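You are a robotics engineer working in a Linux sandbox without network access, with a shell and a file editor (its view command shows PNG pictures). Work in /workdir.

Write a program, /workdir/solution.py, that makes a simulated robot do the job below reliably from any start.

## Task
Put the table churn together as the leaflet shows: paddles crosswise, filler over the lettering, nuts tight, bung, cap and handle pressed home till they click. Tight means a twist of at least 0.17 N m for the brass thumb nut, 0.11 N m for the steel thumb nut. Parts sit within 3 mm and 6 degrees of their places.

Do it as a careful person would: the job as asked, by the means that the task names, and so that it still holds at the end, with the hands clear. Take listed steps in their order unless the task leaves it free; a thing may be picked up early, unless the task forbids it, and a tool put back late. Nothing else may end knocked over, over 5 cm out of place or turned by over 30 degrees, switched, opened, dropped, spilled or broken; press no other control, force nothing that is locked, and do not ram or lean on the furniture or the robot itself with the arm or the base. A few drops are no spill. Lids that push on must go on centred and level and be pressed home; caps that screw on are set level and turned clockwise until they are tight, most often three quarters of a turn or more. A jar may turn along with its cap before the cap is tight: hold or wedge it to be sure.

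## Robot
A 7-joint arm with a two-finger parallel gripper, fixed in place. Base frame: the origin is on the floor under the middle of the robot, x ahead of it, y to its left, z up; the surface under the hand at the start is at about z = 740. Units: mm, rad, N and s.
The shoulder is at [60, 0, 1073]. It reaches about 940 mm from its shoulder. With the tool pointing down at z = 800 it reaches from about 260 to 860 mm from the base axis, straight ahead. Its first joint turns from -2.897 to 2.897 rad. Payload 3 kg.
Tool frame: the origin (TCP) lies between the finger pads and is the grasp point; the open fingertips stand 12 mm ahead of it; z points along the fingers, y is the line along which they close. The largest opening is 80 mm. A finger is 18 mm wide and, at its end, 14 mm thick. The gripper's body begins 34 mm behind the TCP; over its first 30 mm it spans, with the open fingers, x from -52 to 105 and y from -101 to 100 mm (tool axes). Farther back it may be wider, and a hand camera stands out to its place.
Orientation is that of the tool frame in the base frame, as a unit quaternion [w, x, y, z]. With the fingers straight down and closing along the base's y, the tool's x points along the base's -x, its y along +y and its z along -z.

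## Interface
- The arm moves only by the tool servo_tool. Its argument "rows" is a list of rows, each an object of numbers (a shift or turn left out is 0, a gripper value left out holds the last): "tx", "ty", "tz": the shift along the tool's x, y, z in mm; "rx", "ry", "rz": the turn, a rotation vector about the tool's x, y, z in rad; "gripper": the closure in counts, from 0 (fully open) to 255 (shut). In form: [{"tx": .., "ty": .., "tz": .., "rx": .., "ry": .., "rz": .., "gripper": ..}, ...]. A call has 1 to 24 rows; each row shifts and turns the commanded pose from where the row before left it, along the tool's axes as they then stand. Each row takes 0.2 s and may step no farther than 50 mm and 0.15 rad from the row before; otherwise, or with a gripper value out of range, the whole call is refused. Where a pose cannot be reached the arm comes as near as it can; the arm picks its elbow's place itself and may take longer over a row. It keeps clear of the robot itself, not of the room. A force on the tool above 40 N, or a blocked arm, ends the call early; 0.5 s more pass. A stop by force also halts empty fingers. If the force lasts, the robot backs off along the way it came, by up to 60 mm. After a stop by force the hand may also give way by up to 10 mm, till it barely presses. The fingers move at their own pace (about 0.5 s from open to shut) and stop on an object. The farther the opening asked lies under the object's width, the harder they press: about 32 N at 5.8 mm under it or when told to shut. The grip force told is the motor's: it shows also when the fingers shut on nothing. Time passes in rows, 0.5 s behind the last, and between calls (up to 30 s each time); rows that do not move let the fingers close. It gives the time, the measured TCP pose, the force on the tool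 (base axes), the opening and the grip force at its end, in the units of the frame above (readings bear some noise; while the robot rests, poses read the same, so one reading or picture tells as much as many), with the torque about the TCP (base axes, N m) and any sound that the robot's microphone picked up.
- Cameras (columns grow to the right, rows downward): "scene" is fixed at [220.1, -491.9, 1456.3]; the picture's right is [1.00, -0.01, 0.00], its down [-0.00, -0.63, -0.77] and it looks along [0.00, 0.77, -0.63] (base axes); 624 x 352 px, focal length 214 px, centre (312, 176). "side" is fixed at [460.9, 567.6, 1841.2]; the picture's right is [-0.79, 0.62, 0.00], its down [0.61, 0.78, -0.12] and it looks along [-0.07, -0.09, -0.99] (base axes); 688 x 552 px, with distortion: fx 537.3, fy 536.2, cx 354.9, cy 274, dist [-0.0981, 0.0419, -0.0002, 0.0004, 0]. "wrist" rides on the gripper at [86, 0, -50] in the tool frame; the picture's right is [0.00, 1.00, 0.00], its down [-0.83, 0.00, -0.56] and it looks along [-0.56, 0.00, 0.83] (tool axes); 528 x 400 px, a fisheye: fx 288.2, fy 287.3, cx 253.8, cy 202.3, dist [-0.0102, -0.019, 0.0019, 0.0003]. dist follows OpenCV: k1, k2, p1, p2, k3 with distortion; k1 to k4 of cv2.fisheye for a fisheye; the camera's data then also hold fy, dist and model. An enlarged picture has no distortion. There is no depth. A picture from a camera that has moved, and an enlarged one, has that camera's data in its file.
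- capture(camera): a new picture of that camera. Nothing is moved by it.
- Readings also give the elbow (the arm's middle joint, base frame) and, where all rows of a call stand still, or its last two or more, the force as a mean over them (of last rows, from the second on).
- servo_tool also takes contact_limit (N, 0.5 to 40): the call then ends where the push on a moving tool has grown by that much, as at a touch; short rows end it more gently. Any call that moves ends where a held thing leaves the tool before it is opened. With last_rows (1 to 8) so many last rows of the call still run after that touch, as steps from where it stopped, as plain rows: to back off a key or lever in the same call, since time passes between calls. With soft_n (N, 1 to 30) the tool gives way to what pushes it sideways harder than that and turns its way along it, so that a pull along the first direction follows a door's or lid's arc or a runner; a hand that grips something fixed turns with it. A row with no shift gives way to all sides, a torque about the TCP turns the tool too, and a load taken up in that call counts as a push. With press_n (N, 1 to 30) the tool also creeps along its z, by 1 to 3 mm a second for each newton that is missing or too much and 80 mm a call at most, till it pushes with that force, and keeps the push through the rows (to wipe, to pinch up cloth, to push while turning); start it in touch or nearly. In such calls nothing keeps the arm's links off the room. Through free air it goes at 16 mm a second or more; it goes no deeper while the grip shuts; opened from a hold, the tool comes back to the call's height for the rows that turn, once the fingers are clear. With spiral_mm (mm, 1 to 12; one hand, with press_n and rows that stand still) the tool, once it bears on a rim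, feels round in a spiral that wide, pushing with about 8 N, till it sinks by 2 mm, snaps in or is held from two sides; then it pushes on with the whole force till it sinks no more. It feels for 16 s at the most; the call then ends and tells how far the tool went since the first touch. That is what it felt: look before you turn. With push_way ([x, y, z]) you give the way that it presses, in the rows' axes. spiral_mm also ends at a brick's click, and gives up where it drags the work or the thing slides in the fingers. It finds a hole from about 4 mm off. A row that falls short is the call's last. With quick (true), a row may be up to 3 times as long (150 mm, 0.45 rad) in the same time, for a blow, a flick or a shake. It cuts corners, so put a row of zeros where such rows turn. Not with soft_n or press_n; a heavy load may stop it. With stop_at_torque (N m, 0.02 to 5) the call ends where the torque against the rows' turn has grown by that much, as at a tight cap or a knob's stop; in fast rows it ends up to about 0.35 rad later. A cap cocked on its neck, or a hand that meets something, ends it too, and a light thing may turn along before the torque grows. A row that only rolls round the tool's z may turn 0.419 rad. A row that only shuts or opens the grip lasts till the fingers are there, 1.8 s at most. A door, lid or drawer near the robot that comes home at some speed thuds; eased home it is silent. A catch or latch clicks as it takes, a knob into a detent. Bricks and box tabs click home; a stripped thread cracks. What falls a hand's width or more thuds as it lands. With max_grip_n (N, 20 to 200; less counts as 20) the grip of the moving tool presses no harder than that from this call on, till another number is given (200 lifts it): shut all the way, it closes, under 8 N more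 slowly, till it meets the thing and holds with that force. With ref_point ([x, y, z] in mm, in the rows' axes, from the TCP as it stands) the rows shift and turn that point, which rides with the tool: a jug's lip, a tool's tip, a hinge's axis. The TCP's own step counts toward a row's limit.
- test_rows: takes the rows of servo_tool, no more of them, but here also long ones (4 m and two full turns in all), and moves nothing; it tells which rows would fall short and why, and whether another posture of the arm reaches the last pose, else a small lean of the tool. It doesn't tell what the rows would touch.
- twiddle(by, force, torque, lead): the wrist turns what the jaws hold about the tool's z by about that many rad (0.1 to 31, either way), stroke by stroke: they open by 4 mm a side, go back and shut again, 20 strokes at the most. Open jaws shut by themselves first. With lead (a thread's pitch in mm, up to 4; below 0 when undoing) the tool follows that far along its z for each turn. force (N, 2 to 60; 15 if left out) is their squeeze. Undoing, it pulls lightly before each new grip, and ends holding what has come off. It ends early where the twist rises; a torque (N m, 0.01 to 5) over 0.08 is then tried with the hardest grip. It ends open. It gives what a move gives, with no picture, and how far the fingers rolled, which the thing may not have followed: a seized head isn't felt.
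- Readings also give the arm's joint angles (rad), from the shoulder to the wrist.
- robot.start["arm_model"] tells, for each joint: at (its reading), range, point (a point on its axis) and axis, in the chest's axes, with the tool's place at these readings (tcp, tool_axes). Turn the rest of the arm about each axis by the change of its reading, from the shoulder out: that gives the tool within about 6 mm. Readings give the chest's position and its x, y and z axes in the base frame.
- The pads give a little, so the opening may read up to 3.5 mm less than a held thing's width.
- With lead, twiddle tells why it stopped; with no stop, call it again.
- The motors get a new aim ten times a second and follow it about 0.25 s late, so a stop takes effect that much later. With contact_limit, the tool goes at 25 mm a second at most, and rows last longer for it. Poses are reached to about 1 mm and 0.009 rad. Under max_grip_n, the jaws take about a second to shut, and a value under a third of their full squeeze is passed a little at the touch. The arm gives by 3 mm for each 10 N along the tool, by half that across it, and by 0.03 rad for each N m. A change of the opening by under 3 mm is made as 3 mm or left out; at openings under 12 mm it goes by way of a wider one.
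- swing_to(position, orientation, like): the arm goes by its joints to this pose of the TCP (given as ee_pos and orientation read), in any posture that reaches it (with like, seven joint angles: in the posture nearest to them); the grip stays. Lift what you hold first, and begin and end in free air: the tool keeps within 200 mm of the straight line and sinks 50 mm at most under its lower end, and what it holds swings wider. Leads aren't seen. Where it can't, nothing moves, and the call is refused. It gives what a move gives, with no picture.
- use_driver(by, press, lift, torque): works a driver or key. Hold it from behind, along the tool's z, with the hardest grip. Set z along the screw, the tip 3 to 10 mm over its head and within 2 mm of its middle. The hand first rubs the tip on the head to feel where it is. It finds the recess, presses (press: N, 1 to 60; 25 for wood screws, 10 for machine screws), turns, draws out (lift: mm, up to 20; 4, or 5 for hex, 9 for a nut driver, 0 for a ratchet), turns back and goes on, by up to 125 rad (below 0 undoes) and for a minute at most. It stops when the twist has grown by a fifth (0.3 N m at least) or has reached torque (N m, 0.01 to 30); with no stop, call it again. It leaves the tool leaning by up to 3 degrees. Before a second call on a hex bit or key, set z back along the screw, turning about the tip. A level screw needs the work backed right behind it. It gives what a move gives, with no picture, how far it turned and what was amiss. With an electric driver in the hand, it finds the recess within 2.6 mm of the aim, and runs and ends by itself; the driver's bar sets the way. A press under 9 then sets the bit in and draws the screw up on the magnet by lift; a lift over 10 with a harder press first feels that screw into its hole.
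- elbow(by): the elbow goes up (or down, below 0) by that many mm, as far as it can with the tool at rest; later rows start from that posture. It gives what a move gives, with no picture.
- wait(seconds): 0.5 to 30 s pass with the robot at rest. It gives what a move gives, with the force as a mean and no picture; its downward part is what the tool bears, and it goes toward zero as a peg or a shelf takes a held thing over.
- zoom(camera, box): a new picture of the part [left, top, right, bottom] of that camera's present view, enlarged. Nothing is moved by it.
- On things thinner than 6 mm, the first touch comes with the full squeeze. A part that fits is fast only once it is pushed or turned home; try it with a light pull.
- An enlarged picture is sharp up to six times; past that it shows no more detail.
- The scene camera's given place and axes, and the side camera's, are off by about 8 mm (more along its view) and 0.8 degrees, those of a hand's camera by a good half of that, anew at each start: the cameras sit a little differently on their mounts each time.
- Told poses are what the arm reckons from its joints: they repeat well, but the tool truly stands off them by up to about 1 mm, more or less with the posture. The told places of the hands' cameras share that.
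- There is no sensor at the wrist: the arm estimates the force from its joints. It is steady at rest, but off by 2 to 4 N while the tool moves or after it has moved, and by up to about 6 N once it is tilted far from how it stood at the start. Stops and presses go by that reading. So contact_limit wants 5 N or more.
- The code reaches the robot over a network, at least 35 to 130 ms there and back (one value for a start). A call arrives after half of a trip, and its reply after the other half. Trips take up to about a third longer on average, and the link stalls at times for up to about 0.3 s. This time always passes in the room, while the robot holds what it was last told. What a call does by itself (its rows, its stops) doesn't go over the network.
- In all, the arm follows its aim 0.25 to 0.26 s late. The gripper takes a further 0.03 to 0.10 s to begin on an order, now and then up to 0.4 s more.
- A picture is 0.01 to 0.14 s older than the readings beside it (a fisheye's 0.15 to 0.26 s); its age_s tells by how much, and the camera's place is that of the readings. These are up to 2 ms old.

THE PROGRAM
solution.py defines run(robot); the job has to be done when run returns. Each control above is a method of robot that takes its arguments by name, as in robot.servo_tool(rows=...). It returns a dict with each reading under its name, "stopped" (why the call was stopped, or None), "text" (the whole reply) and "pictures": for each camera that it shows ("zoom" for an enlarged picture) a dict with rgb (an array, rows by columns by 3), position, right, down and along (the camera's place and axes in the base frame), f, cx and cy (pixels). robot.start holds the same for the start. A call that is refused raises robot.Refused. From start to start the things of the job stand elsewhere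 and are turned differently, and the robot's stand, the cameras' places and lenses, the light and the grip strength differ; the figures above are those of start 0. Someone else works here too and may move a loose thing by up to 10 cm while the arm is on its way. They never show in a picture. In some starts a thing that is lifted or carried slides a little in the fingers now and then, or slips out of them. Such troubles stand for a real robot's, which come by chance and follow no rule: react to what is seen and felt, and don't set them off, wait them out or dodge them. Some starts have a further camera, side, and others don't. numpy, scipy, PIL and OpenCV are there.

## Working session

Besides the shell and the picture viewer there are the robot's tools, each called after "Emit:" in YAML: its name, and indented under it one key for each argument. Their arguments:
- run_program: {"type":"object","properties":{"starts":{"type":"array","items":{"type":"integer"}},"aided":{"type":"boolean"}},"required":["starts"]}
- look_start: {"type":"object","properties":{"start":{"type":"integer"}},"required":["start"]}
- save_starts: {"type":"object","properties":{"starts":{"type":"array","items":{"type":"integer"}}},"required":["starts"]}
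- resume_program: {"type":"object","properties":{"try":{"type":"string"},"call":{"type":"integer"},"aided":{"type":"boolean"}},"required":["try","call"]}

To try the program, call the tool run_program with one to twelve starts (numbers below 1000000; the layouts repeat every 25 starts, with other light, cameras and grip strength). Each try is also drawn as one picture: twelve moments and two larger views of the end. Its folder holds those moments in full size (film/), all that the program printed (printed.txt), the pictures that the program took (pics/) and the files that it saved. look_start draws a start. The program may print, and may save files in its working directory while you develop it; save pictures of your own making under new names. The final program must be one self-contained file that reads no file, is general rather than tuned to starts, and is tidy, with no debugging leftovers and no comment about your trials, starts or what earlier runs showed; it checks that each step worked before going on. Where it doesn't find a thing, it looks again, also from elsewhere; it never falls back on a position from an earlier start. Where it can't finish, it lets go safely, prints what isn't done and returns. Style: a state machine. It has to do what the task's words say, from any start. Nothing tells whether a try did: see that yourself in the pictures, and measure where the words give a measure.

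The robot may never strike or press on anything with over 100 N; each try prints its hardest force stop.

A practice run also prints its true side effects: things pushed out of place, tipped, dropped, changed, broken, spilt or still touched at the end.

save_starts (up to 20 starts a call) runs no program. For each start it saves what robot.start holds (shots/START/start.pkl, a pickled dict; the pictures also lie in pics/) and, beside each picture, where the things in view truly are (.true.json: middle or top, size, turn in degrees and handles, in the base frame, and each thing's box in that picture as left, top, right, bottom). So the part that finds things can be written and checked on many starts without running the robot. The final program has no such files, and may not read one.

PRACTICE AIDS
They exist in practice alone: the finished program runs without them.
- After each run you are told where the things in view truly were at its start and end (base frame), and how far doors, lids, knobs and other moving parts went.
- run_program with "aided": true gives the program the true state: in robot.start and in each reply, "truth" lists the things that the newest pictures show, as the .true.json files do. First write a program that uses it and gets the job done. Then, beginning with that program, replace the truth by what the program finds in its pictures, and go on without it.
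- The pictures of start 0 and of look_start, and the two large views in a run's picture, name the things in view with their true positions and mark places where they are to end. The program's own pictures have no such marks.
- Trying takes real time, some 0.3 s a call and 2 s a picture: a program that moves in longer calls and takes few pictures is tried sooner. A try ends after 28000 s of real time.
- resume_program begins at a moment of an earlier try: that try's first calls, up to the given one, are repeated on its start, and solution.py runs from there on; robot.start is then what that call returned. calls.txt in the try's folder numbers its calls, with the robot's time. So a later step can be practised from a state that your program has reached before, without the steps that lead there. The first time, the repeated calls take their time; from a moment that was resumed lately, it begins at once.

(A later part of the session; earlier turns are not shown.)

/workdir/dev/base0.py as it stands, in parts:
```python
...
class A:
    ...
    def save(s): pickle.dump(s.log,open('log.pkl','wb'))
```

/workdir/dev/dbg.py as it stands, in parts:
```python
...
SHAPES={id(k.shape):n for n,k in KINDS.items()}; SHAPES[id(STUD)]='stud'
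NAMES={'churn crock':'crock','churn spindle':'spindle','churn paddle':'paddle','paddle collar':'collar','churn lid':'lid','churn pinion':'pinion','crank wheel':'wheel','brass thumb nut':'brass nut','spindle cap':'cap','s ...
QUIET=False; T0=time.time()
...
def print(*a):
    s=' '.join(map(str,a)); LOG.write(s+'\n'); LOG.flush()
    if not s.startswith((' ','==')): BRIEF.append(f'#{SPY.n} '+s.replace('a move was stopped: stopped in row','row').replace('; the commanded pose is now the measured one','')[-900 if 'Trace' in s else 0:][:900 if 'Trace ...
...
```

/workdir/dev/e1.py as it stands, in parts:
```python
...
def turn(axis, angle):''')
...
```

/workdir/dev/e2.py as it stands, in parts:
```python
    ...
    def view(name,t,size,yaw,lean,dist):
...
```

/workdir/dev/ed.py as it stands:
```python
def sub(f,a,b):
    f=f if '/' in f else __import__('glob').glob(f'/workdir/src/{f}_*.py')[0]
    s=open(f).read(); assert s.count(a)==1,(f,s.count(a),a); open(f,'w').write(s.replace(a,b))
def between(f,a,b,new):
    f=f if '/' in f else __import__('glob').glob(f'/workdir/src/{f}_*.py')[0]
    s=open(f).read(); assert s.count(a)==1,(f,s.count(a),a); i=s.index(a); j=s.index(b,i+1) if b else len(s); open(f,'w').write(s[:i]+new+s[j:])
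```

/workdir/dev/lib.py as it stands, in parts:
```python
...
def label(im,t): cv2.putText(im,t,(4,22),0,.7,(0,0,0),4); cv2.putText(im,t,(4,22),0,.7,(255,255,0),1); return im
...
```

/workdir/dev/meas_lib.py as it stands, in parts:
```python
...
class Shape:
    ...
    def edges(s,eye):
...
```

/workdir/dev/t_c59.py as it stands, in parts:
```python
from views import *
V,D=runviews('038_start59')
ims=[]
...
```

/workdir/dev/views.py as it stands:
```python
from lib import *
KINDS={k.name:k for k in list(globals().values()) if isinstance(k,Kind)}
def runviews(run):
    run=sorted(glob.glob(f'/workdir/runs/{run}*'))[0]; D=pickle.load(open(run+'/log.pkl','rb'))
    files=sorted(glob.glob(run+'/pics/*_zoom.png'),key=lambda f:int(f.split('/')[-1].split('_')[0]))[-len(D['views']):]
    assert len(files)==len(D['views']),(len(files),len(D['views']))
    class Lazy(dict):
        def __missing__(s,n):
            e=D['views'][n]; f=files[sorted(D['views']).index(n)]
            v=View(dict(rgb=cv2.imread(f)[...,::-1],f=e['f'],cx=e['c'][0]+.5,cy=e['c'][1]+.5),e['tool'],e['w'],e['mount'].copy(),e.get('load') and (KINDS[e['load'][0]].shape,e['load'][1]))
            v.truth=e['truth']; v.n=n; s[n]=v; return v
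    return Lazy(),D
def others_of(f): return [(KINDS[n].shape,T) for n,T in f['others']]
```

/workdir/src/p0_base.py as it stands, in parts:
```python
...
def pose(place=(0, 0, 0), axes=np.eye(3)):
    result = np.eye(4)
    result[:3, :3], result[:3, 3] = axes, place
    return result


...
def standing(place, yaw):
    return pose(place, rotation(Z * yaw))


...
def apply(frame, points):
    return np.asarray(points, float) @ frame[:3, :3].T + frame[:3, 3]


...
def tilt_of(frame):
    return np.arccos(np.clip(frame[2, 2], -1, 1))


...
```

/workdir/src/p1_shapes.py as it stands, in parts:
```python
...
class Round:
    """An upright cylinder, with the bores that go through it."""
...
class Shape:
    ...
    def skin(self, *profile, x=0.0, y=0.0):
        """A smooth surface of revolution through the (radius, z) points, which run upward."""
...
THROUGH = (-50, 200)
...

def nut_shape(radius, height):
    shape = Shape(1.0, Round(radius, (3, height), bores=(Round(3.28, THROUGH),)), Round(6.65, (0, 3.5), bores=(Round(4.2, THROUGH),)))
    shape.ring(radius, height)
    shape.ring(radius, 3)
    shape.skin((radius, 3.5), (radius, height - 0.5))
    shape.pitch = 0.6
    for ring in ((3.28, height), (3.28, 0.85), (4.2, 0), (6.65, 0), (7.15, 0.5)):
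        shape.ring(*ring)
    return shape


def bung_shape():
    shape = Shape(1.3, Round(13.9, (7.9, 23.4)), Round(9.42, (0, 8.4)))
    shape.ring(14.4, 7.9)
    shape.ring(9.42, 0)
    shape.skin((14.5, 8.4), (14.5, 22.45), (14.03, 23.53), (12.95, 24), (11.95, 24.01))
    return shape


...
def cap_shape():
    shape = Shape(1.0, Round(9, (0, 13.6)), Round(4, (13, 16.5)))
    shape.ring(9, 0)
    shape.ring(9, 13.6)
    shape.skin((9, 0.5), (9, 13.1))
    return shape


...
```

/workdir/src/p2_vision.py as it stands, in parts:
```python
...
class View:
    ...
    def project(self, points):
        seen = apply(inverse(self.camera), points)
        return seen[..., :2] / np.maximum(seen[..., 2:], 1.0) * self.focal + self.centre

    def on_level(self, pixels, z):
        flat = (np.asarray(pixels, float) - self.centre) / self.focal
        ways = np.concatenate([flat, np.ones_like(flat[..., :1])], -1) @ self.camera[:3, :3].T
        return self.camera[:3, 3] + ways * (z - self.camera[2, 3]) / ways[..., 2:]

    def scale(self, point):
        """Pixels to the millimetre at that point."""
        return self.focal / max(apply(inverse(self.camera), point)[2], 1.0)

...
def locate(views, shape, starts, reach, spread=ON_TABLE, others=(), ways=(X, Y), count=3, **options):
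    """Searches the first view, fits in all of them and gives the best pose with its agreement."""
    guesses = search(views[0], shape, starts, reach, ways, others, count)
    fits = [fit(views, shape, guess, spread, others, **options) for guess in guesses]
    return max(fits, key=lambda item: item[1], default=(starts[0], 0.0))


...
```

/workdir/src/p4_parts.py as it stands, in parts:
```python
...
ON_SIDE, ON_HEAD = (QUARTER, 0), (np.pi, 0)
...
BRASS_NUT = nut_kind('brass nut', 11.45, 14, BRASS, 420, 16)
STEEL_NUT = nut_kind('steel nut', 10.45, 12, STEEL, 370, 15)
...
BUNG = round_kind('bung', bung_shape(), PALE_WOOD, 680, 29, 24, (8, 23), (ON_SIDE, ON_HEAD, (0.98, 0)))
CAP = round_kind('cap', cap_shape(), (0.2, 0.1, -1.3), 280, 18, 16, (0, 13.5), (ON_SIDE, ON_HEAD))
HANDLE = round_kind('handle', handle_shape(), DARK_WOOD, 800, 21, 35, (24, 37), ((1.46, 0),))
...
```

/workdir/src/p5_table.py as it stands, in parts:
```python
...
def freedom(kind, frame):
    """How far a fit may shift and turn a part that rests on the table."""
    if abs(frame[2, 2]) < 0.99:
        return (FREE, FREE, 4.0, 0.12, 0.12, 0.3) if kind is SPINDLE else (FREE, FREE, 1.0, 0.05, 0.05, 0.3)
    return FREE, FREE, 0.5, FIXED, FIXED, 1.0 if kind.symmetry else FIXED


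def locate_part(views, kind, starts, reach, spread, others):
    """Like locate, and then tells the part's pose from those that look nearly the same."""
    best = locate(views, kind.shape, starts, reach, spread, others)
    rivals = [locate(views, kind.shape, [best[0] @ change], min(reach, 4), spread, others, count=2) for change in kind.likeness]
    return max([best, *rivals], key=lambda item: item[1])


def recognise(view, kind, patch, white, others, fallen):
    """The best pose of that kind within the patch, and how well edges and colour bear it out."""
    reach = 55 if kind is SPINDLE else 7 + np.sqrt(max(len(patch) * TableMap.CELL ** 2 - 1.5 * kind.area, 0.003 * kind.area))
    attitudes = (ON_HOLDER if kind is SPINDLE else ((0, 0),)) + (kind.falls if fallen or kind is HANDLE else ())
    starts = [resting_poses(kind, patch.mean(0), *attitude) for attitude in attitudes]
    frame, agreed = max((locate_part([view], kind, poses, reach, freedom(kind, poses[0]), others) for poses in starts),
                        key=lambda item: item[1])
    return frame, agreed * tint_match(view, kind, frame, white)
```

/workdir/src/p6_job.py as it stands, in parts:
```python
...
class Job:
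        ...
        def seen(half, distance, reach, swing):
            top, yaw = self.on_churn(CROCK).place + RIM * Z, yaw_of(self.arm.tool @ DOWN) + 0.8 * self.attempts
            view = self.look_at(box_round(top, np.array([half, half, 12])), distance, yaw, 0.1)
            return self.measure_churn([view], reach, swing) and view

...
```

View /workdir/pics/m.png

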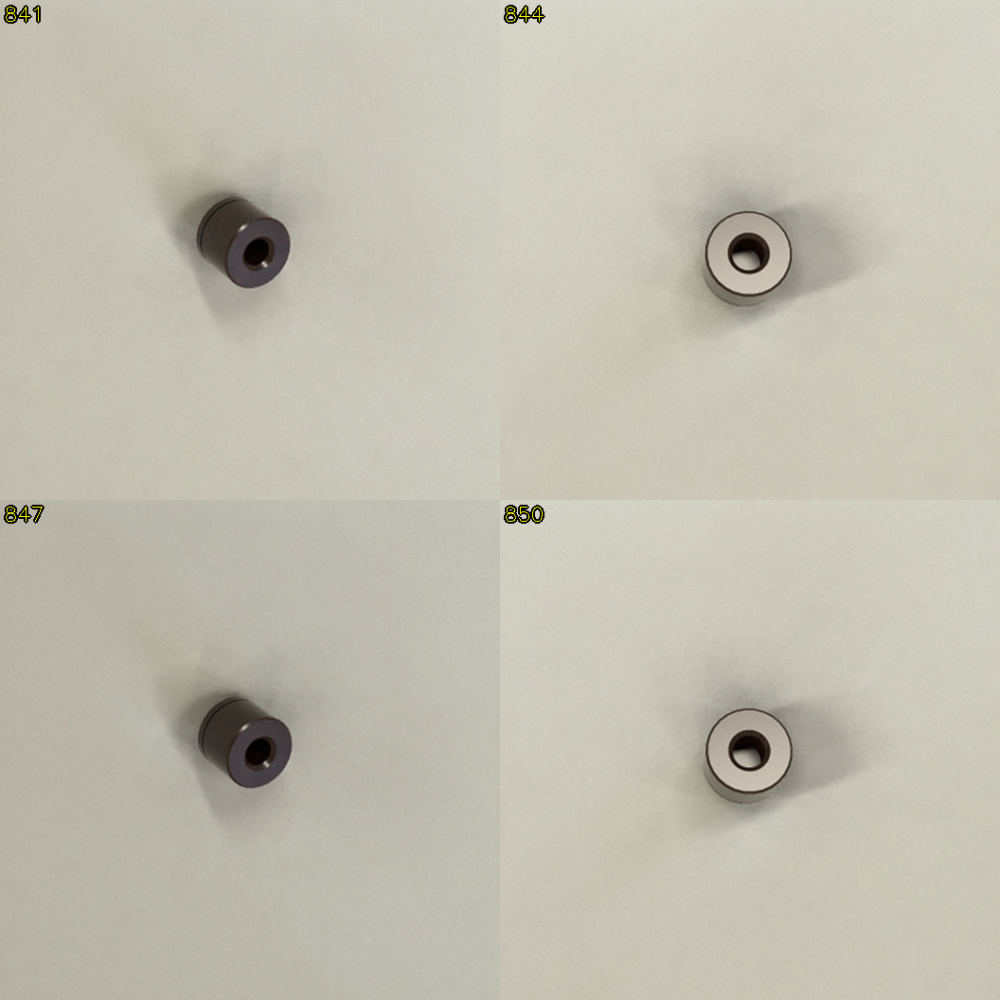

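```bash
cd /workdir; cat dev/falls.py; cd dev; python3 falls.py 2>&1 | tail -30; cd ..; cat runs/038_start57/printed.txt | tail; grep -v "hardest press" runs/038_start57/log.txt | awk '/steel nut/{f=1} f' | cut -c1-220 | head -120
```

```text
from real import *
rng=np.random.default_rng(int(sys.argv[2]) if len(sys.argv)>2 else 0)
for i,step in enumerate(STEPS):
    for att in step.kind.falls:
        J=load(sys.argv[1]); J.index=i
        for J.index in range(i):
            p=[t for t in J.things if t.kind is J.step.kind and not t.mounted][0]; p.frame=J.seats()[0]; p.mounted=True
        J.index=i; J.part=p=[t for t in J.things if t.kind is step.kind and not t.mounted][0]
        sp=J.free_spots(); R=resting_poses(p.kind,sp[rng.integers(len(sp))],*att); p.frame=R[rng.integers(len(R))]; out=[]; t=time.time()
        for k in range(5):
            g=J.direct_grasp(p.frame)
            if g: out.append(f'ok {tilt_of(g.tool@DOWN):.1f}'); break
            r=J.plan_restaging()
            if not r: out.append('FAIL'); break
            g,F=r
            tool=F@inverse(p.frame)@g.tool; ln=lambda t:np.degrees(np.arcsin(-t[2,0])).round()
            out.append(f'w{g.width} {ln(g.tool):.0f}>{ln(tool):.0f} t{tilt_of(F):.2f}'); p.frame=settled(p.kind,F)
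        print(step.name,np.round(att,2),out,f'{time.time()-t:.0f}s',flush=True)
Traceback (most recent call last):
  File "/workdir/dev/falls.py", line 5, in <module>
    J=load(sys.argv[1]); J.index=i
           ~~~~~~~~^^^
IndexError: list index out of range
#774 steel nut: DROP
#924 steel nut: the part is not where it was seen
#1002 steel nut: the nut is not between the fingers
#1062 steel nut: there is no way to take the part and mount it
#1108 steel nut: there is no way to take the part and mount it
#1155 steel nut: there is no way to take the part and mount it
#1193 steel nut: the part does not come to stand well
#1202 Not done: steel nut, handle. wall=2765 rss=345
   patch#49 A=132 [563. 514.] ('churn crock', 72) [ 0.23  0.32 -0.9 ] steel nut=0.18/t3.1 cap=0.17/t0.0 brass nut=0.16/t3.1 0.5s
== study_crock [spindle] call 64 t=127 wall=131
   fit#74 crock 0.58 [514.07 461.72 739.86] yaw 115.5 tilt 0.0 (0.2s)
   calib 0.65 [ 89.79   0.67 -49.89] [514.5 460.4 739.4]
== pick [spindle] call 74 t=153 wall=148
   #75 servo_tool  [194] p=[535.3, 440.3, 969.3] F=[0.1, -0.5, 0.6] M=[0.1, -0.14, 0.01] w=19.2  
   fit#78 spindle holder 0.67 [366.72 616.65 739.76] yaw 46.6 tilt 0.0 (0.2s)
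   fit#78 spindle 0.63 [366.94 616.84 744.56] yaw 62.2 tilt 3.4 (3.1s)
   #81 servo_tool  [255] p=[361.5, 611.4, 871.9] F=[-0.2, -1.7, 1.0] M=[0.26, 0.02, -0.09] w=9.9  
== mount [spindle] call 82 t=173 wall=164
   fit#88 spindle 0.72 [526.53 433.52 877.61] yaw 25.6 tilt 0.4 (0.1s)
   held True [   0.15    0.   -127.59] yaw 0.0 tilt 0.1 rot [-0.001 -0.    -0.002] moved [0.03 0.33 0.02]
   fit#86 crock 0.62 [514.62 460.36 739.16] yaw 115.9 tilt 0.0 (0.2s)
   #94 servo_tool {'contact_limit': 7}  p=[514.6, 460.5, 875.1] F=[0.9, -1.1, 0.8] M=[0.14, 0.28, -0.15] w=10.0  stopped in row 20: TOUCH
   proud [-0.  -0.   0.3]
   #95 servo_tool  [194] p=[514.1, 460.3, 875.0] F=[0.1, 0.1, 1.3] M=[-0.05, 0.15, 0.1] w=19.0  
== secure [spindle] call 96 t=198 wall=192
== check [spindle] call 96 t=198 wall=192
   fit#99 crock 0.67 [514.51 460.5  740.04] yaw 115.9 tilt 0.0 (0.2s)
   fit#102 spindle 0.62 [514.68 460.43 747.52] yaw 26.5 tilt 0.1 (3.9s)
   check spindle [0. 0. 0.] yaw 0.0 tilt 0.0
== pick [first paddle] call 104 t=210 wall=206
   #105 servo_tool  [150] p=[508.3, 443.3, 1008.5] F=[0.6, 0.3, 0.0] M=[-0.03, 0.18, -0.02] w=33.0  
   fit#109 paddle 0.76 [251.54 553.89 739.56] yaw 19.8 tilt 0.0 (0.2s)
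   #112 servo_tool  [255] p=[251.7, 553.9, 762.2] F=[0.9, 0.2, 2.0] M=[-0.17, 0.06, 0.06] w=22.5  
== mount [first paddle] call 113 t=234 wall=220
   fit#118 paddle 0.73 [541.12 473.4  917.03] yaw 116.5 tilt 0.2 (0.1s)
   held True [ -0.15  -0.06 -22.67] yaw -0.0 tilt 0.2 rot [-0.003  0.002 -0.001] moved [ 0.   -0.11  0.04]
   fit#116 crock 0.60 [514.56 460.34 739.61] yaw 115.8 tilt 0.1 (0.3s)
   fit#116 spindle 0.60 [514.6  460.36 748.13] yaw 26.3 tilt 0.3 (3.7s)
   proud [0.1 0.1 0.1]
   #127 servo_tool  [150] p=[514.5, 460.5, 871.5] F=[1.6, -0.2, 2.1] M=[-0.02, 0.28, 0.02] w=32.5  
== secure [first paddle] call 128 t=269 wall=257
== check [first paddle] call 128 t=269 wall=257
   fit#131 crock 0.74 [514.47 460.06 740.03] yaw 115.9 tilt 0.0 (0.2s)
   fit#134 spindle 0.72 [514.39 460.25 747.18] yaw 26.8 tilt 0.1 (3.8s)
   fit#134 paddle 0.73 [514.53 460.49 769.2 ] yaw 116.3 tilt 0.1 (0.3s)
   check paddle [ 0.14 -0.2   0.52] yaw -0.5 tilt 0.1
== pick [collar] call 136 t=280 wall=269
   #137 servo_tool  [144] p=[533.5, 458.9, 1009.1] F=[0.8, -0.1, 0.6] M=[-0.19, 0.16, 0.02] w=35.5  
   fit#141 collar 0.67 [361.91 287.9  740.52] yaw 0.0 tilt 0.0 (0.1s)
   #144 servo_tool  [255] p=[362.0, 287.8, 756.0] F=[1.0, 0.1, 1.9] M=[-0.16, 0.11, 0.11] w=25.1  
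== mount [collar] call 145 t=306 wall=284
   fit#150 collar 0.68 [542.91 450.58 917.14] yaw 12.0 tilt 1.8 (0.1s)
   held True [  0.16  -0.1  -15.76] yaw -59.9 tilt 1.6 rot [-0.008  0.03   0.   ] moved [-0.07 -0.25  0.29]
   fit#148 crock 0.60 [514.55 460.12 739.39] yaw 115.9 tilt 0.1 (0.2s)
   fit#148 spindle 0.63 [514.79 460.33 747.56] yaw 26.4 tilt 0.2 (3.5s)
   proud [ 0.5  1.9 -0.6]
   #159 servo_tool  [144] p=[514.6, 461.5, 870.2] F=[1.3, -0.7, 1.6] M=[-0.06, 0.09, -0.16] w=35.1  
== secure [collar] call 160 t=338 wall=319
== check [collar] call 160 t=338 wall=319
   fit#163 crock 0.62 [514.58 460.36 740.14] yaw 115.9 tilt 0.0 (0.2s)
   fit#166 spindle 0.69 [514.58 459.95 747.95] yaw 26.4 tilt 0.1 (4.0s)
   fit#166 collar 0.57 [514.77 459.26 794.51] yaw 11.4 tilt 0.5 (0.1s)
   check collar [-0.02 -0.72  1.06] yaw 0.0 tilt 0.5
== pick [second paddle] call 168 t=349 wall=331
   #169 servo_tool  [150] p=[530.0, 450.0, 1008.5] F=[0.6, -1.8, 0.4] M=[0.0, 0.13, 0.2] w=32.1  
   fit#174 paddle 0.72 [ 23.95 610.85 739.77] yaw 21.6 tilt 0.0 (0.2s)
   #177 servo_tool  [255] p=[24.0, 610.3, 762.3] F=[0.3, -0.5, 2.2] M=[0.03, 0.09, 0.06] w=22.5  
== mount [second paddle] call 178 t=375 wall=347
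   fit#185 paddle 0.75 [528.05 433.79 917.79] yaw -153.6 tilt 0.4 (0.1s)
   held True [  0.23  -0.07 -22.51] yaw -179.5 tilt 0.2 rot [-0.003  0.001 -0.004] moved [-0.38  0.46 -0.12]
   fit#183 crock 0.64 [514.13 460.25 739.45] yaw 115.8 tilt 0.0 (0.3s)
   fit#183 spindle 0.63 [514.43 460.2  747.49] yaw 26.5 tilt 0.0 (4.7s)
   proud [-0.2 -0.5 -0.6]
   #194 servo_tool  [150] p=[513.6, 459.8, 869.9] F=[0.4, 0.2, 1.2] M=[-0.12, -0.05, 0.04] w=32.5  
== secure [second paddle] call 195 t=417 wall=393
== check [second paddle] call 195 t=417 wall=393
   fit#198 crock 0.65 [514.2  460.48 740.1 ] yaw 115.9 tilt 0.0 (0.3s)
   fit#201 spindle 0.67 [514.44 460.49 748.11] yaw 26.3 tilt 0.1 (5.0s)
   fit#201 paddle 0.68 [514.31 460.33 807.63] yaw -153.6 tilt 0.2 (0.5s)
   check paddle [0.12 0.03 0.02] yaw 0.1 tilt 0.2
   fit#205 spindle 0.64 [514.57 460.36 746.87] yaw 26.2 tilt 0.1 (4.8s)
   fit#205 paddle 0.71 [514.7  460.78 768.83] yaw 116.3 tilt 0.5 (0.4s)
   check paddle [ 0.28 -0.29  0.47] yaw 0.1 tilt 0.6
== pick [lid] call 207 t=440 wall=421
   #208 servo_tool  [143] p=[526.4, 444.9, 1008.2] F=[1.3, -1.8, 0.8] M=[0.1, 0.15, 0.1] w=35.5  
   fit#212 lid 0.67 [648.22 232.45 739.8 ] yaw -129.8 tilt 0.0 (0.3s)
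   #215 servo_tool  [255] p=[628.3, 209.4, 761.2] F=[1.4, -0.2, 2.7] M=[-0.15, 0.19, 0.03] w=25.7  
   #219 servo_tool  [0] p=[628.8, 209.4, 814.8] F=[-0.2, -0.3, -0.1] M=[-0.07, -0.03, 0.08] w=80.0  
   dropped from [629. 209. 815.] lean 0.07
lid: DROP
== recover [lid] call 219 t=470 wall=443
   #220 wait {'seconds': 1.5}  p=[628.8, 209.4, 814.8] F=[-0.3, -0.2, -0.1] M=[-0.08, -0.04, 0.03] w=80.0  
   #221 servo_tool  [0] p=[628.8, 209.4, 814.8] F=[-0.1, -0.2, 0.0] M=[-0.1, -0.02, 0.06] w=80.0  
== survey [lid] call 222 t=476 wall=447
   #223 servo_tool  [0] p=[627.7, 209.4, 914.1] F=[1.5, -1.0, -0.3] M=[0.03, 0.22, 0.04] w=80.0  
   #225 swing_to {'q': [0.559, 0.054, -0.209, 1.953, 0.012, 1.136, -0.813]}  p=[594.8, 197.4, 1090.6] F=[0.7, -0.2, 0.2] M=[0.02, 0.21, 0.02] w=80.0  
   fit#254 crock 0.74 [514.54 460.21 740.13] yaw 115.8 tilt 0.0 (0.3s)
   patch#257 A=15120 [646. 233.] ('churn lid', 4) [ 0.19  0.3  -0.23] lid=0.75/t0.0 1.4s
== pick [lid] call 257 t=534 wall=489
   #258 servo_tool  [143] p=[624.6, 181.0, 1062.5] F=[0.7, -0.5, -0.6] M=[0.06, 0.23, 0.12] w=34.8  
   fit#262 lid 0.09 [638.35 237.66 739.62] yaw -127.8 tilt 0.0 (0.3s)
lid: the part is not where it was seen
== recover [lid] call 262 t=548 wall=498
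   #263 wait {'seconds': 1.5}  p=[627.3, 207.4, 805.5] F=[0.3, -0.8, 0.3] M=[0.01, -0.01, 0.05] w=34.8  
   #264 servo_tool  [143] p=[627.3, 207.4, 805.5] F=[0.3, -0.8, 0.3] M=[0.02, -0.01, 0.06] w=34.8  
== survey [lid] call 265 t=554 wall=501
   #266 servo_tool  [0] p=[627.1, 207.2, 904.7] F=[0.5, 0.0, 1.1] M=[-0.1, 0.21, 0.02] w=80.0  
   #268 swing_to {'q': [0.271, 0.052, 0.082, 1.953, -0.007, 1.136, -0.796]}  p=[595.2, 195.3, 1090.8] F=[1.2, -0.1, -0.8] M=[-0.09, 0.28, 0.15] w=80.0  
   fit#296 crock 0.67 [514.58 460.26 740.02] yaw 115.9 tilt 0.0 (0.3s)
   patch#299 A=14664 [581. 162.] ('churn lid', 2) [ 0.18  0.29 -0.14] lid=0.78/t0.0 1.4s
== pick [lid] call 299 t=615 wall=543
   #300 servo_tool  [143] p=[555.0, 112.9, 1063.2] F=[0.5, -1.1, 0.7] M=[0.1, 0.15, 0.18] w=35.5  
   fit#304 lid 0.70 [578.58 161.01 739.81] yaw -127.7 tilt 0.0 (0.3s)
   #307 servo_tool  [255] p=[559.3, 137.1, 762.2] F=[2.7, 0.4, 2.3] M=[0.08, 0.22, 0.12] w=25.7  
== mount [lid] call 308 t=637 wall=556
   fit#313 lid 0.66 [592.88 414.46 917.85] yaw 116.0 tilt 0.3 (0.1s)
   held True [ 30.91   0.08 -22.57] yaw -179.8 tilt 0.4 rot [-0.    -0.002 -0.005] moved [-0.21  0.54  0.26]
   fit#311 crock 0.65 [514.11 460.36 739.54] yaw 115.9 tilt 0.0 (0.3s)
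   fit#311 spindle 0.72 [514.72 460.3  747.89] yaw 26.3 tilt 0.2 (4.6s)
   #322 servo_tool {'contact_limit': 7}  p=[500.4, 488.5, 862.1] F=[1.6, -1.9, -0.2] M=[0.19, 0.24, 0.08] w=25.7  stopped in row 21: TOUCH
   proud [-0.4  0.4 -0.1]
   #323 servo_tool  [143] p=[500.4, 488.6, 862.2] F=[1.2, -1.4, 1.6] M=[0.11, 0.21, 0.1] w=35.8  
== secure [lid] call 324 t=677 wall=601
== check [lid] call 324 t=677 wall=601
   fit#327 lid 0.69 [513.95 460.66 839.54] yaw 115.8 tilt 0.0 (0.3s)
   fit#330 lid 0.68 [513.64 461.1  839.37] yaw 115.8 tilt 0.1 (0.6s)
   check lid [ 0.54  0.09 -0.18] yaw 0.0 tilt 0.1
== pick [first brass nut] call 333 t=694 wall=614
```

```bash
cd /workdir; grep -v "hardest press" runs/038_start57/log.txt | awk '/steel nut: DROP/{f=1} f' | grep -v " wait \| swing_to \|servo_tool  \[0\]" | cut -c1-200 | head -90
```

```text
steel nut: DROP
== recover [steel nut] call 774 t=1722 wall=1637
   #776 servo_tool  [1] p=[675.6, 408.2, 865.7] F=[0.7, -0.7, 1.7] M=[-0.03, 0.08, 0.21] w=79.8  
== survey [steel nut] call 777 t=1728 wall=1641
   fit#808 lid 0.72 [512.37 460.2  839.24] yaw 117.4 tilt 0.0 (0.2s)
   confirm#811 steel nut 0.43 [579. 351. 746.] tilt 180
   patch#811 A=656 [581. 353.] ('steel thumb nut', 3) [ 0.06  0.03 -0.63] steel nut=0.49/t3.1 0.8s
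   patch#818 A=216 [563. 518.] ('filler bung', 45) [ 0.04  0.07 -0.71] steel nut=0.32/t1.5 0.8s
== restage [steel nut] call 818 t=1805 wall=1697
   #819 servo_tool  [162] p=[592.4, 470.2, 1035.2] F=[1.1, -1.7, 1.8] M=[0.05, 0.17, 0.11] w=28.9  
   fit#823 steel nut 0.37 [578.51 350.88 752.26] yaw 160.5 tilt 180.0 (0.2s)
   fit#823 steel nut 0.44 [578.52 350.89 740.11] yaw -180.0 tilt 0.0 (0.2s)
== restage [steel nut] call 826 t=1825 wall=1710
   #827 servo_tool  [162] p=[596.7, 339.3, 792.5] F=[1.4, 2.4, 2.2] M=[-0.01, -0.09, 0.23] w=28.9  
   fit#833 steel nut 0.32 [581.17 346.4  739.47] yaw -180.0 tilt 0.0 (0.2s)
   fit#833 steel nut 0.45 [579.24 350.24 751.47] yaw -154.8 tilt 180.0 (0.2s)
== restage [steel nut] call 833 t=1840 wall=1721
   #834 servo_tool  [162] p=[581.5, 342.3, 799.6] F=[1.3, 1.3, 2.8] M=[-0.32, 0.12, 0.09] w=28.9  
   fit#838 steel nut 0.38 [578.61 350.71 751.64] yaw -155.1 tilt 180.0 (0.2s)
   fit#838 steel nut 0.45 [578.55 350.74 739.53] yaw -180.0 tilt 0.0 (0.2s)
== restage [steel nut] call 841 t=1858 wall=1734
   #842 servo_tool  [162] p=[598.1, 343.0, 794.6] F=[0.8, 2.3, 1.7] M=[-0.04, -0.07, 0.28] w=28.9  
   fit#847 steel nut 0.36 [580.58 347.37 739.07] yaw -180.0 tilt 0.0 (0.2s)
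   fit#847 steel nut 0.45 [578.8  351.16 751.21] yaw -130.4 tilt 180.0 (0.2s)
== shift_churn [steel nut] call 847 t=1871 wall=1744
   fit#850 lid 0.70 [512.4  460.36 839.33] yaw 117.4 tilt 0.0 (0.3s)
   #851 servo_tool  [143] p=[485.8, 472.7, 998.0] F=[2.9, -1.5, 2.7] M=[0.12, 0.49, 0.13] w=34.8  
   #856 servo_tool  [255] p=[548.4, 390.3, 852.5] F=[1.9, -0.2, 4.0] M=[-0.05, 0.38, 0.27] w=25.9  
   #859 servo_tool  [143] p=[534.1, 404.1, 852.6] F=[3.0, -0.4, 2.6] M=[-0.1, 0.4, 0.18] w=34.8  
   fit#863 lid 0.68 [498.43 474.2  839.47] yaw 117.1 tilt 0.0 (0.3s)
== shift_churn [steel nut] call 863 t=1917 wall=1809
   fit#865 lid 0.67 [498.52 474.32 839.4 ] yaw 117.1 tilt 0.0 (0.3s)
   #866 servo_tool  [143] p=[472.9, 460.7, 999.2] F=[3.0, 0.0, 2.5] M=[-0.33, 0.39, -0.14] w=34.8  
   #871 servo_tool  [255] p=[534.9, 404.1, 852.3] F=[1.0, 0.3, 3.4] M=[-0.3, 0.55, -0.02] w=25.9  
   #873 servo_tool  [143] p=[523.0, 390.6, 852.3] F=[2.1, 0.8, 3.2] M=[-0.19, 0.45, 0.01] w=34.8  
   fit#877 lid 0.63 [489.43 462.32 839.28] yaw 115.4 tilt 0.0 (0.3s)
== shift_churn [steel nut] call 877 t=1949 wall=1848
   fit#879 lid 0.67 [489.14 462.18 839.35] yaw 115.4 tilt 0.0 (0.3s)
   #880 servo_tool  [143] p=[463.2, 448.4, 999.4] F=[2.5, -0.4, 2.4] M=[-0.31, 0.38, -0.04] w=34.8  
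   #885 servo_tool  [255] p=[523.1, 390.2, 852.3] F=[1.9, -1.5, 2.5] M=[-0.2, 0.31, 0.2] w=25.9  
   #887 servo_tool  [143] p=[509.6, 377.3, 852.2] F=[3.6, 0.1, 2.5] M=[-0.13, 0.29, 0.0] w=34.8  
   fit#891 lid 0.68 [478.36 450.47 839.28] yaw 113.5 tilt 0.0 (0.3s)
== restage [steel nut] call 891 t=1980 wall=1888
   #892 servo_tool  [162] p=[447.4, 456.8, 999.1] F=[3.6, -0.8, 3.8] M=[-0.08, 0.7, 0.15] w=28.9  
   fit#895 steel nut 0.45 [578.64 350.71 751.08] yaw -135.0 tilt 180.0 (0.2s)
   fit#895 steel nut 0.41 [578.71 350.65 738.57] yaw -180.0 tilt 0.0 (0.2s)
   #901 servo_tool  [255] p=[580.5, 349.1, 755.0] F=[1.8, 0.8, 2.9] M=[-0.18, 0.26, 0.08] w=19.4  
   fit#906 steel nut 0.43 [586.22 287.7  783.21] yaw -124.4 tilt 177.5 (0.1s)
   held True [ 1.95 -0.15 -3.38] yaw 142.3 tilt 177.8 rot [-0.002  0.041 -0.   ] moved [ 0.39  0.37 -0.34]
   #908 servo_tool {'contact_limit': 5}  p=[586.1, 286.0, 755.0] F=[1.3, 0.2, 2.4] M=[-0.16, 0.3, 0.12] w=19.4  stopped in row 11: TOUCH
   #910 servo_tool  [162] p=[586.1, 286.2, 756.0] F=[0.8, 0.3, 2.9] M=[-0.15, 0.04, 0.08] w=29.4  
== restage [steel nut] call 912 t=2021 wall=1927
   #913 servo_tool  [162] p=[585.9, 284.7, 812.1] F=[2.3, 0.6, 1.0] M=[-0.1, 0.28, 0.13] w=29.4  
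   fit#916 steel nut 0.37 [586.54 289.14 751.9 ] yaw 164.4 tilt 180.0 (0.2s)
   fit#916 steel nut 0.43 [586.39 289.13 739.95] yaw 112.3 tilt 0.0 (0.2s)
== pick [steel nut] call 919 t=2037 wall=1937
   #920 servo_tool  [162] p=[606.6, 281.5, 792.6] F=[0.1, 2.9, 2.0] M=[-0.15, -0.2, 0.27] w=29.4  
   fit#924 steel nut 0.31 [586.35 285.41 739.54] yaw 112.3 tilt 0.0 (0.2s)
   fit#924 steel nut 0.39 [586.46 288.14 751.68] yaw -166.6 tilt 180.0 (0.1s)
steel nut: the part is not where it was seen
== recover [steel nut] call 924 t=2047 wall=1943
   #926 servo_tool  [161] p=[586.5, 288.7, 800.2] F=[2.3, 0.1, 3.6] M=[-0.2, 0.32, 0.01] w=29.4  
== survey [steel nut] call 927 t=2053 wall=1946
   fit#959 lid 0.68 [478.34 450.37 839.24] yaw 113.5 tilt 0.0 (0.3s)
   confirm#963 steel nut 0.44 [586. 289. 746.] tilt 180
   patch#963 A=600 [588. 290.] None [ 0.05  0.04 -0.45] steel nut=0.54/t3.1 0.9s
== restage [steel nut] call 966 t=2126 wall=1999
   #967 servo_tool  [162] p=[546.0, 300.6, 993.9] F=[1.4, 2.3, 2.5] M=[-0.21, 0.19, 0.17] w=29.4  
   fit#970 steel nut 0.44 [586.26 288.77 751.56] yaw 124.9 tilt 180.0 (0.2s)
   fit#970 steel nut 0.51 [586.2  288.8  739.52] yaw 0.0 tilt 0.0 (0.2s)
== pick [steel nut] call 973 t=2140 wall=2009
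   #974 servo_tool  [162] p=[605.5, 285.5, 794.0] F=[-0.5, 2.3, 3.7] M=[-0.04, -0.36, 0.32] w=29.4  
   fit#978 steel nut 0.44 [586.73 287.39 737.87] yaw 0.0 tilt 0.0 (0.2s)
   fit#978 steel nut 0.37 [586.81 289.66 750.38] yaw -157.8 tilt 180.0 (0.1s)
   #981 servo_tool  [255] p=[586.4, 287.2, 754.7] F=[3.3, -1.4, 3.9] M=[0.1, 0.51, 0.11] w=19.4  
== mount [steel nut] call 982 t=2158 wall=2023
   fit#987 steel nut 0.53 [408.48 442.5  909.12] yaw -21.3 tilt 0.7 (0.1s)
   held True [ -0.11  -0.14 -17.58] yaw -90.0 tilt 0.8 rot [-0.001  0.013 -0.   ] moved [0.28 0.11 0.75]
   fit#985 lid 0.62 [478.51 450.51 839.71] yaw 113.5 tilt 0.0 (0.3s)
   #992 servo_tool {'contact_limit': 7}  p=[436.6, 432.2, 908.4] F=[2.1, 0.1, 4.7] M=[-0.09, 0.28, 0.03] w=19.4  stopped in row 10: TOUCH
   proud [0.4 0.1 1.9]
   #993 servo_tool  [162] p=[436.5, 432.2, 908.3] F=[1.8, -0.1, 4.4] M=[-0.11, 0.26, 0.02] w=29.4  
== secure [steel nut] call 994 t=2176 wall=2051
   fit#997 lid 0.70 [478.46 450.44 839.43] yaw 113.5 tilt 0.0 (0.3s)
   #998 servo_tool  [158] p=[450.1, 460.5, 999.5] F=[3.8, -0.8, 2.9] M=[-0.08, 0.51, -0.02] w=29.4  
   #1001 servo_tool   p=[436.6, 432.1, 898.5] F=[1.4, 1.0, 2.7] M=[-0.16, 0.17, 0.11] w=29.4 {'heard': 'thud'} 
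   #1002 servo_tool  [158, 255] p=[435.8, 431.9, 898.9] F=[2.1, -1.0, 2.4] M=[-0.04, 0.43, 0.09] w=4.9  
steel nut: the nut is not between the fingers
== recover [steel nut] call 1002 t=2196 wall=2072
   #1004 servo_tool  [162] p=[435.8, 431.9, 898.9] F=[2.2, -0.9, 2.4] M=[-0.03, 0.42, 0.08] w=29.0  
```

```bash
cd /workdir/dev; cat > t_n57.py <<'E'
from views import *
V,D=runviews('038_start57')
ims=[]
for n in (811,814,823,826,833,895,898,924,970,973,978,987):
    if n in D['views']:
        v=V[n]; t=[t for t in v.truth if 'steel' in t['name']]
        if not t: continue
        t=t[0]; print(n,t['centre'],t.get('tilt'),round(v.scale(np.array(t['centre'])),1))
        c=v.project(np.array(t['centre'],float)); r=int(17*v.scale(np.array(t['centre'])))
        im=cv2.getRectSubPix(np.uint8(v.image),(2*r,2*r),tuple(map(float,c))); ims.append(label(cv2.resize(im,(300,300),interpolation=cv2.INTER_CUBIC),str(n)))
save('../pics/m.png',ims,4)
E
python3 t_n57.py
```

```text
811 [579.0, 351.0, 746.0] 180 4.4
814 [579.0, 351.0, 746.0] 180 5.0
823 [579.0, 351.0, 746.0] 180 5.7
826 [579.0, 351.0, 746.0] 180 11.0
833 [579.0, 351.0, 746.0] 180 12.7
895 [579.0, 351.0, 746.0] 180 5.7
898 [579.0, 351.0, 746.0] 180 12.1
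987 [409.0, 444.0, 918.0] 180 14.4
```

View /workdir/pics/m.png

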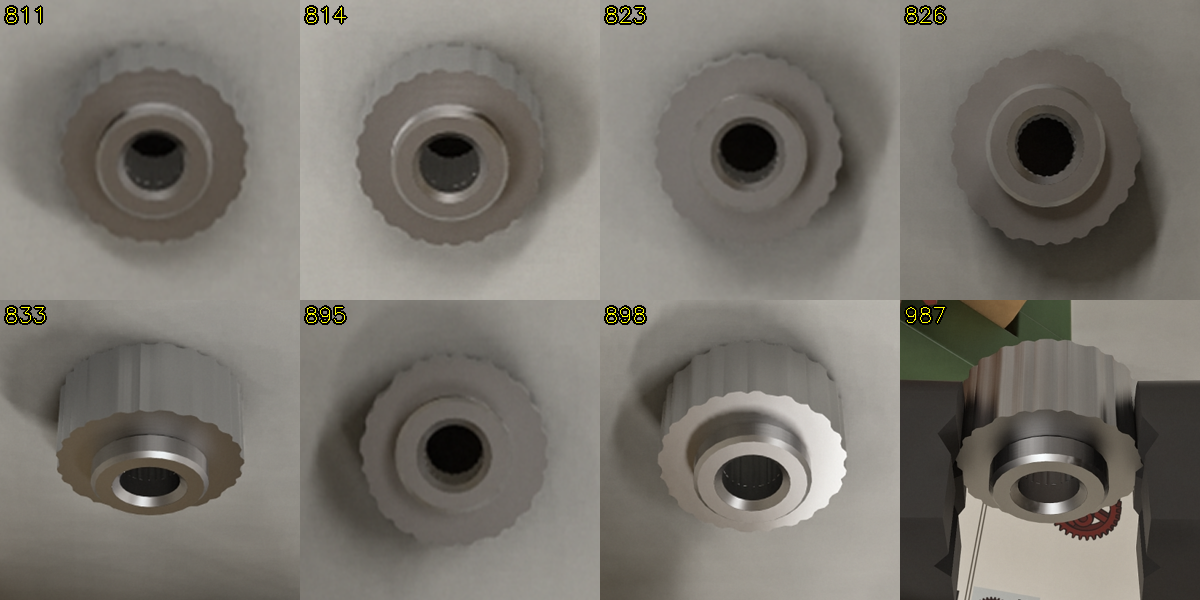

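```bash
cd /workdir/dev; cp -r ../src src_bak7; cat ed.py; cat > t_n57b.py <<'E'
from views import *
V,D=runviews('038_start57')
def mk(radius,height,boss,extra):
    shape = Shape(1.0, Round(radius, (3, height), bores=(Round(3.28, THROUGH),)), Round(boss-.5, (0, 3.5), bores=(Round(4.2, THROUGH),)))
    shape.ring(radius, height); shape.ring(radius, 3); shape.skin((radius, 3.5), (radius, height - 0.5))
    shape.pitch = 0.6
    for ring in ((3.28, height), (3.28, 0.85), (4.2, 0), (boss-.5, 0), (boss, 0.5))+extra: shape.ring(*ring)
    return shape
for boss,ex in ((7.15,0),(6.7,0),(6.5,0),(6.3,0),(6.5,1)):
  sh=mk(10.45,12,boss,((boss,3),) if ex else ())
  out=[]
  for ns,c in (((811,),(579,351)),((811,814),(579,351)),((823,826),(579,351)),((830,833),(579,351)),((895,898),(579,351)),((970,973),(586.3,288.8)),((978,),(586.3,288.8)),((924,),(586.3,288.8))):
    vs=[V[n] for n in ns if n in D['views']]
    up=standing((*c,740),0); hd=up@pose(12*Z)@turn(X,np.pi)
    a=locate(vs,sh,[up],5,freedom(STEEL_NUT,up))[1]; b=locate(vs,sh,[hd],5,freedom(STEEL_NUT,up))[1]
    out.append(f'{a:.2f}/{b:.2f}')
  print(boss,ex,out)
E
python3 t_n57b.py
```

```text
def sub(f,a,b):
    f=f if '/' in f else __import__('glob').glob(f'/workdir/src/{f}_*.py')[0]
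    s=open(f).read(); assert s.count(a)==1,(f,s.count(a),a); open(f,'w').write(s.replace(a,b))
def between(f,a,b,new):
    f=f if '/' in f else __import__('glob').glob(f'/workdir/src/{f}_*.py')[0]
    s=open(f).read(); assert s.count(a)==1,(f,s.count(a),a); i=s.index(a); j=s.index(b,i+1) if b else len(s); open(f,'w').write(s[:i]+new+s[j:])
7.15 0 ['0.43/0.49', '0.37/0.43', '0.44/0.36', '0.33/0.45', '0.38/0.40', '0.51/0.44', '0.42/0.40', '0.31/0.39']
6.7 0 ['0.43/0.53', '0.37/0.49', '0.44/0.43', '0.34/0.61', '0.38/0.53', '0.51/0.47', '0.42/0.48', '0.31/0.47']
6.5 0 ['0.43/0.58', '0.37/0.49', '0.44/0.43', '0.34/0.67', '0.38/0.56', '0.51/0.53', '0.42/0.56', '0.31/0.55']
6.3 0 ['0.43/0.51', '0.37/0.46', '0.44/0.42', '0.34/0.56', '0.38/0.50', '0.51/0.48', '0.42/0.50', '0.31/0.49']
6.5 1 ['0.43/0.59', '0.37/0.49', '0.44/0.42', '0.34/0.63', '0.38/0.54', '0.51/0.52', '0.42/0.54', '0.31/0.54']
```

```bash
cd /workdir/dev; python3 - <<'E'
from ed import *
between('p1','def nut_shape','def bung_shape','''def nut_shape(radius, height):
    boss = 0.623 * radius
    shape = Shape(1.0, Round(radius, (3, height), bores=(Round(3.28, THROUGH),)), Round(boss - 0.5, (0, 3.5), bores=(Round(4.2, THROUGH),)))
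    shape.ring(radius, height)
    shape.ring(radius, 3)
    shape.skin((radius, 3.5), (radius, height - 0.5))
    shape.pitch = 0.6
    for ring in ((3.28, height), (3.28, 0.85), (4.2, 0), (boss - 0.5, 0), (boss, 0.5)):
        shape.ring(*ring)
    return shape


''')
sub('p1','''    shape.ring(9, 13.6)
    shape.skin((9, 0.5), (9, 13.1))''','''    shape.ring(9, 13.6)
    shape.ring(4.2, 0)
    shape.skin((9, 0.5), (9, 13.1))''')
sub('p4',"(0, 13.5), (ON_SIDE, ON_HEAD))","(0, 13.5), (ON_SIDE, ON_HEAD, (2.6, 0)))")
E
cat > t_n57c.py <<'E'
from views import *
for run in ('038_start56','038_start57','038_start58','038_start59','038_start60','038_start67'):
    V,D=runviews(run); seen=set()
    for f in D['fits']:
        if 'nut' in f['shape'] and tuple(f['views']) not in seen and abs(f['T'][2,2])>.99 and f['T'][2,3]<760:
            seen.add(tuple(f['views'])); k=KINDS[f['shape']]; vs=[V[n] for n in f['views']]; h=k.shape.high[2]
            up=standing((*f['T'][:2,3],740),0); hd=up@pose(h*Z)@turn(X,np.pi); r=[]
            for s in (up,hd):
                T,a=locate(vs,k.shape,[s],5,freedom(k,up),others_of(f)); r.append((a,sum(len(v.edges(k.shape,T,others_of(f))[0]) for v in vs)))
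            t=[t for v in vs for t in v.truth if 'nut' in t['name'] and np.hypot(*(t['centre'][:2]-f['T'][:2,3]))<8]
            print(run[-2:],f['views'],k.name,t and t[0].get('tilt'),' '.join(f'{a:.2f}({n})' for a,n in r),f'{r[0][0]-r[1][0]:.2f}')
V,D=runviews('038_start59')
for n in (841,847,903,961):
    v=V[n]; p=np.array([[397,672,740.]]*170); T,s=recognise(v,CAP,p,np.median(v.image.reshape(-1,3),0),[],True); print(n,round(s,2),tilt_of(T).round(2),apply(T,CAP.shape.middle).round(1))
for ns in ((841,844),(847,850)):
    print(locate_part([V[n] for n in ns],CAP,[T],2,freedom(CAP,T),[])[1])
E
python3 t_n57c.py
```

```text
56 [247] brass nut 0 0.61(161) 0.18(347) 0.42
56 [304] brass nut 0 0.62(161) 0.18(347) 0.43
57 [338] brass nut 0 0.63(162) 0.20(348) 0.43
57 [396] brass nut 0 0.64(161) 0.19(347) 0.44
57 [767] steel nut 0 0.59(148) 0.19(321) 0.41
57 [823, 826] steel nut 180 0.44(296) 0.43(642) 0.01
57 [833] steel nut 180 0.33(149) 0.67(315) -0.34
57 [838, 841] steel nut 180 0.45(289) 0.42(638) 0.03
57 [847] steel nut 180 0.36(149) 0.68(313) -0.31
57 [895, 898] steel nut 180 0.38(312) 0.56(659) -0.19
57 [916, 919] steel nut [] 0.43(295) 0.43(642) 0.00
57 [924] steel nut [] 0.32(148) 0.55(322) -0.24
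57 [970, 973] steel nut [] 0.51(287) 0.53(636) -0.03
57 [978] steel nut [] 0.43(149) 0.56(322) -0.13
58 [342] brass nut 0 0.65(161) 0.31(347) 0.34
58 [398] brass nut 0 0.66(161) 0.30(347) 0.35
58 [416] brass nut 0 0.66(162) 0.31(348) 0.35
58 [772] steel nut 0 0.65(149) 0.28(322) 0.37
59 [316] brass nut 0 0.62(162) 0.22(348) 0.40
59 [371] brass nut 0 0.62(161) 0.23(347) 0.39
60 [245] brass nut 0 0.60(161) 0.23(347) 0.37
60 [300] brass nut 0 0.63(162) 0.26(325) 0.37
60 [317] brass nut 0 0.62(161) 0.21(347) 0.41
60 [791] steel nut 0 0.57(149) 0.23(322) 0.34
60 [810] steel nut 0 0.60(149) 0.21(322) 0.38
67 [380] brass nut 0 0.61(161) 0.23(347) 0.38
67 [435] brass nut 0 0.66(162) 0.24(329) 0.42
67 [454] brass nut 0 0.62(161) 0.23(347) 0.39
841 0.63 2.6 [398.  671.6 748. ]
847 0.63 2.6 [398.2 671.4 748.2]
903 0.63 2.6 [398.  671.2 748.2]
961 0.63 2.6 [397.8 671.4 748.2]
0.6556257678681913
0.6061508293386733
```

```bash
cd /workdir/dev; python3 - <<'E'
from ed import *
between('p5','def locate_part','def recognise','''def locate_part(views, kind, starts, reach, spread, others):
    """Like locate, and then tells the part's pose from those that look nearly the same; one that explains more edges counts more."""
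    best = locate(views, kind.shape, starts, reach, spread, others)
    rivals = [locate(views, kind.shape, [best[0] @ change], min(reach, 4), spread, others, count=2) for change in kind.likeness]
    return max([best, *rivals], key=lambda item: item[1] ** 2 * sum(len(view.edges(kind.shape, item[0], others)[0]) for view in views))


''')
E
cat > t_n57d.py <<'E'
from views import *
import re
NAMES={'brass thumb nut':BRASS_NUT,'steel thumb nut':STEEL_NUT}
for run in ('038_start56','038_start57','038_start58','038_start59','038_start60','038_start67'):
    V,D=runviews(run)
    for f in sorted(glob.glob(f'/workdir/runs/{run}/p0*.jpg')):
        n=int(f[-8:-4]); v=V[n]; mid=v.on_level(v.centre*0+264,746)
        for t in v.truth:
            if t['name'] in NAMES and t['centre'][2]<760 and np.hypot(*(t['centre'][:2]-mid[:2]))<25:
                k=NAMES[t['name']]; h=k.shape.high[2]; up=standing((*t['centre'][:2],740),0); hd=up@pose(h*Z)@turn(X,np.pi); r=[]
                for s in (up,hd):
                    T,a=locate([v],k.shape,[s],9,freedom(k,up)); r.append((a,len(v.edges(k.shape,T)[0])))
                print(run[-2:],n,k.name,t.get('tilt'),' '.join(f'{a:.2f}({n})' for a,n in r),f'{r[0][0]*r[0][1]**.5/(r[1][0]*r[1][1]**.5):.2f}')
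E
python3 t_n57d.py
```

```text
56 45 steel nut 0 0.55(171) 0.23(335) 1.71
56 55 brass nut 0 0.63(181) 0.27(359) 1.68
56 61 brass nut 0 0.61(180) 0.26(358) 1.66
57 42 brass nut 0 0.60(183) 0.27(360) 1.59
57 44 steel nut 0 0.55(170) 0.22(334) 1.77
57 54 brass nut 0 0.68(181) 0.30(360) 1.61
57 811 steel nut 180 0.43(171) 0.58(335) 0.52
58 43 steel nut 0 0.62(172) 0.31(336) 1.42
58 48 brass nut 0 0.60(181) 0.33(359) 1.30
58 52 brass nut 0 0.63(183) 0.33(358) 1.38
59 44 steel nut 0 0.60(171) 0.28(336) 1.50
59 46 brass nut 0 0.60(182) 0.28(360) 1.52
59 55 brass nut 0 0.62(181) 0.30(359) 1.50
59 668 steel nut 0 0.56(169) 0.26(335) 1.53
60 43 brass nut 0 0.63(163) 0.25(349) 1.73
60 46 brass nut 0 0.58(181) 0.28(359) 1.47
60 51 steel nut 0 0.57(150) 0.22(323) 1.79
67 44 brass nut 0 0.68(163) 0.28(349) 1.63
67 51 steel nut 0 0.60(170) 0.28(335) 1.52
67 53 brass nut 0 0.61(182) 0.29(359) 1.50
```

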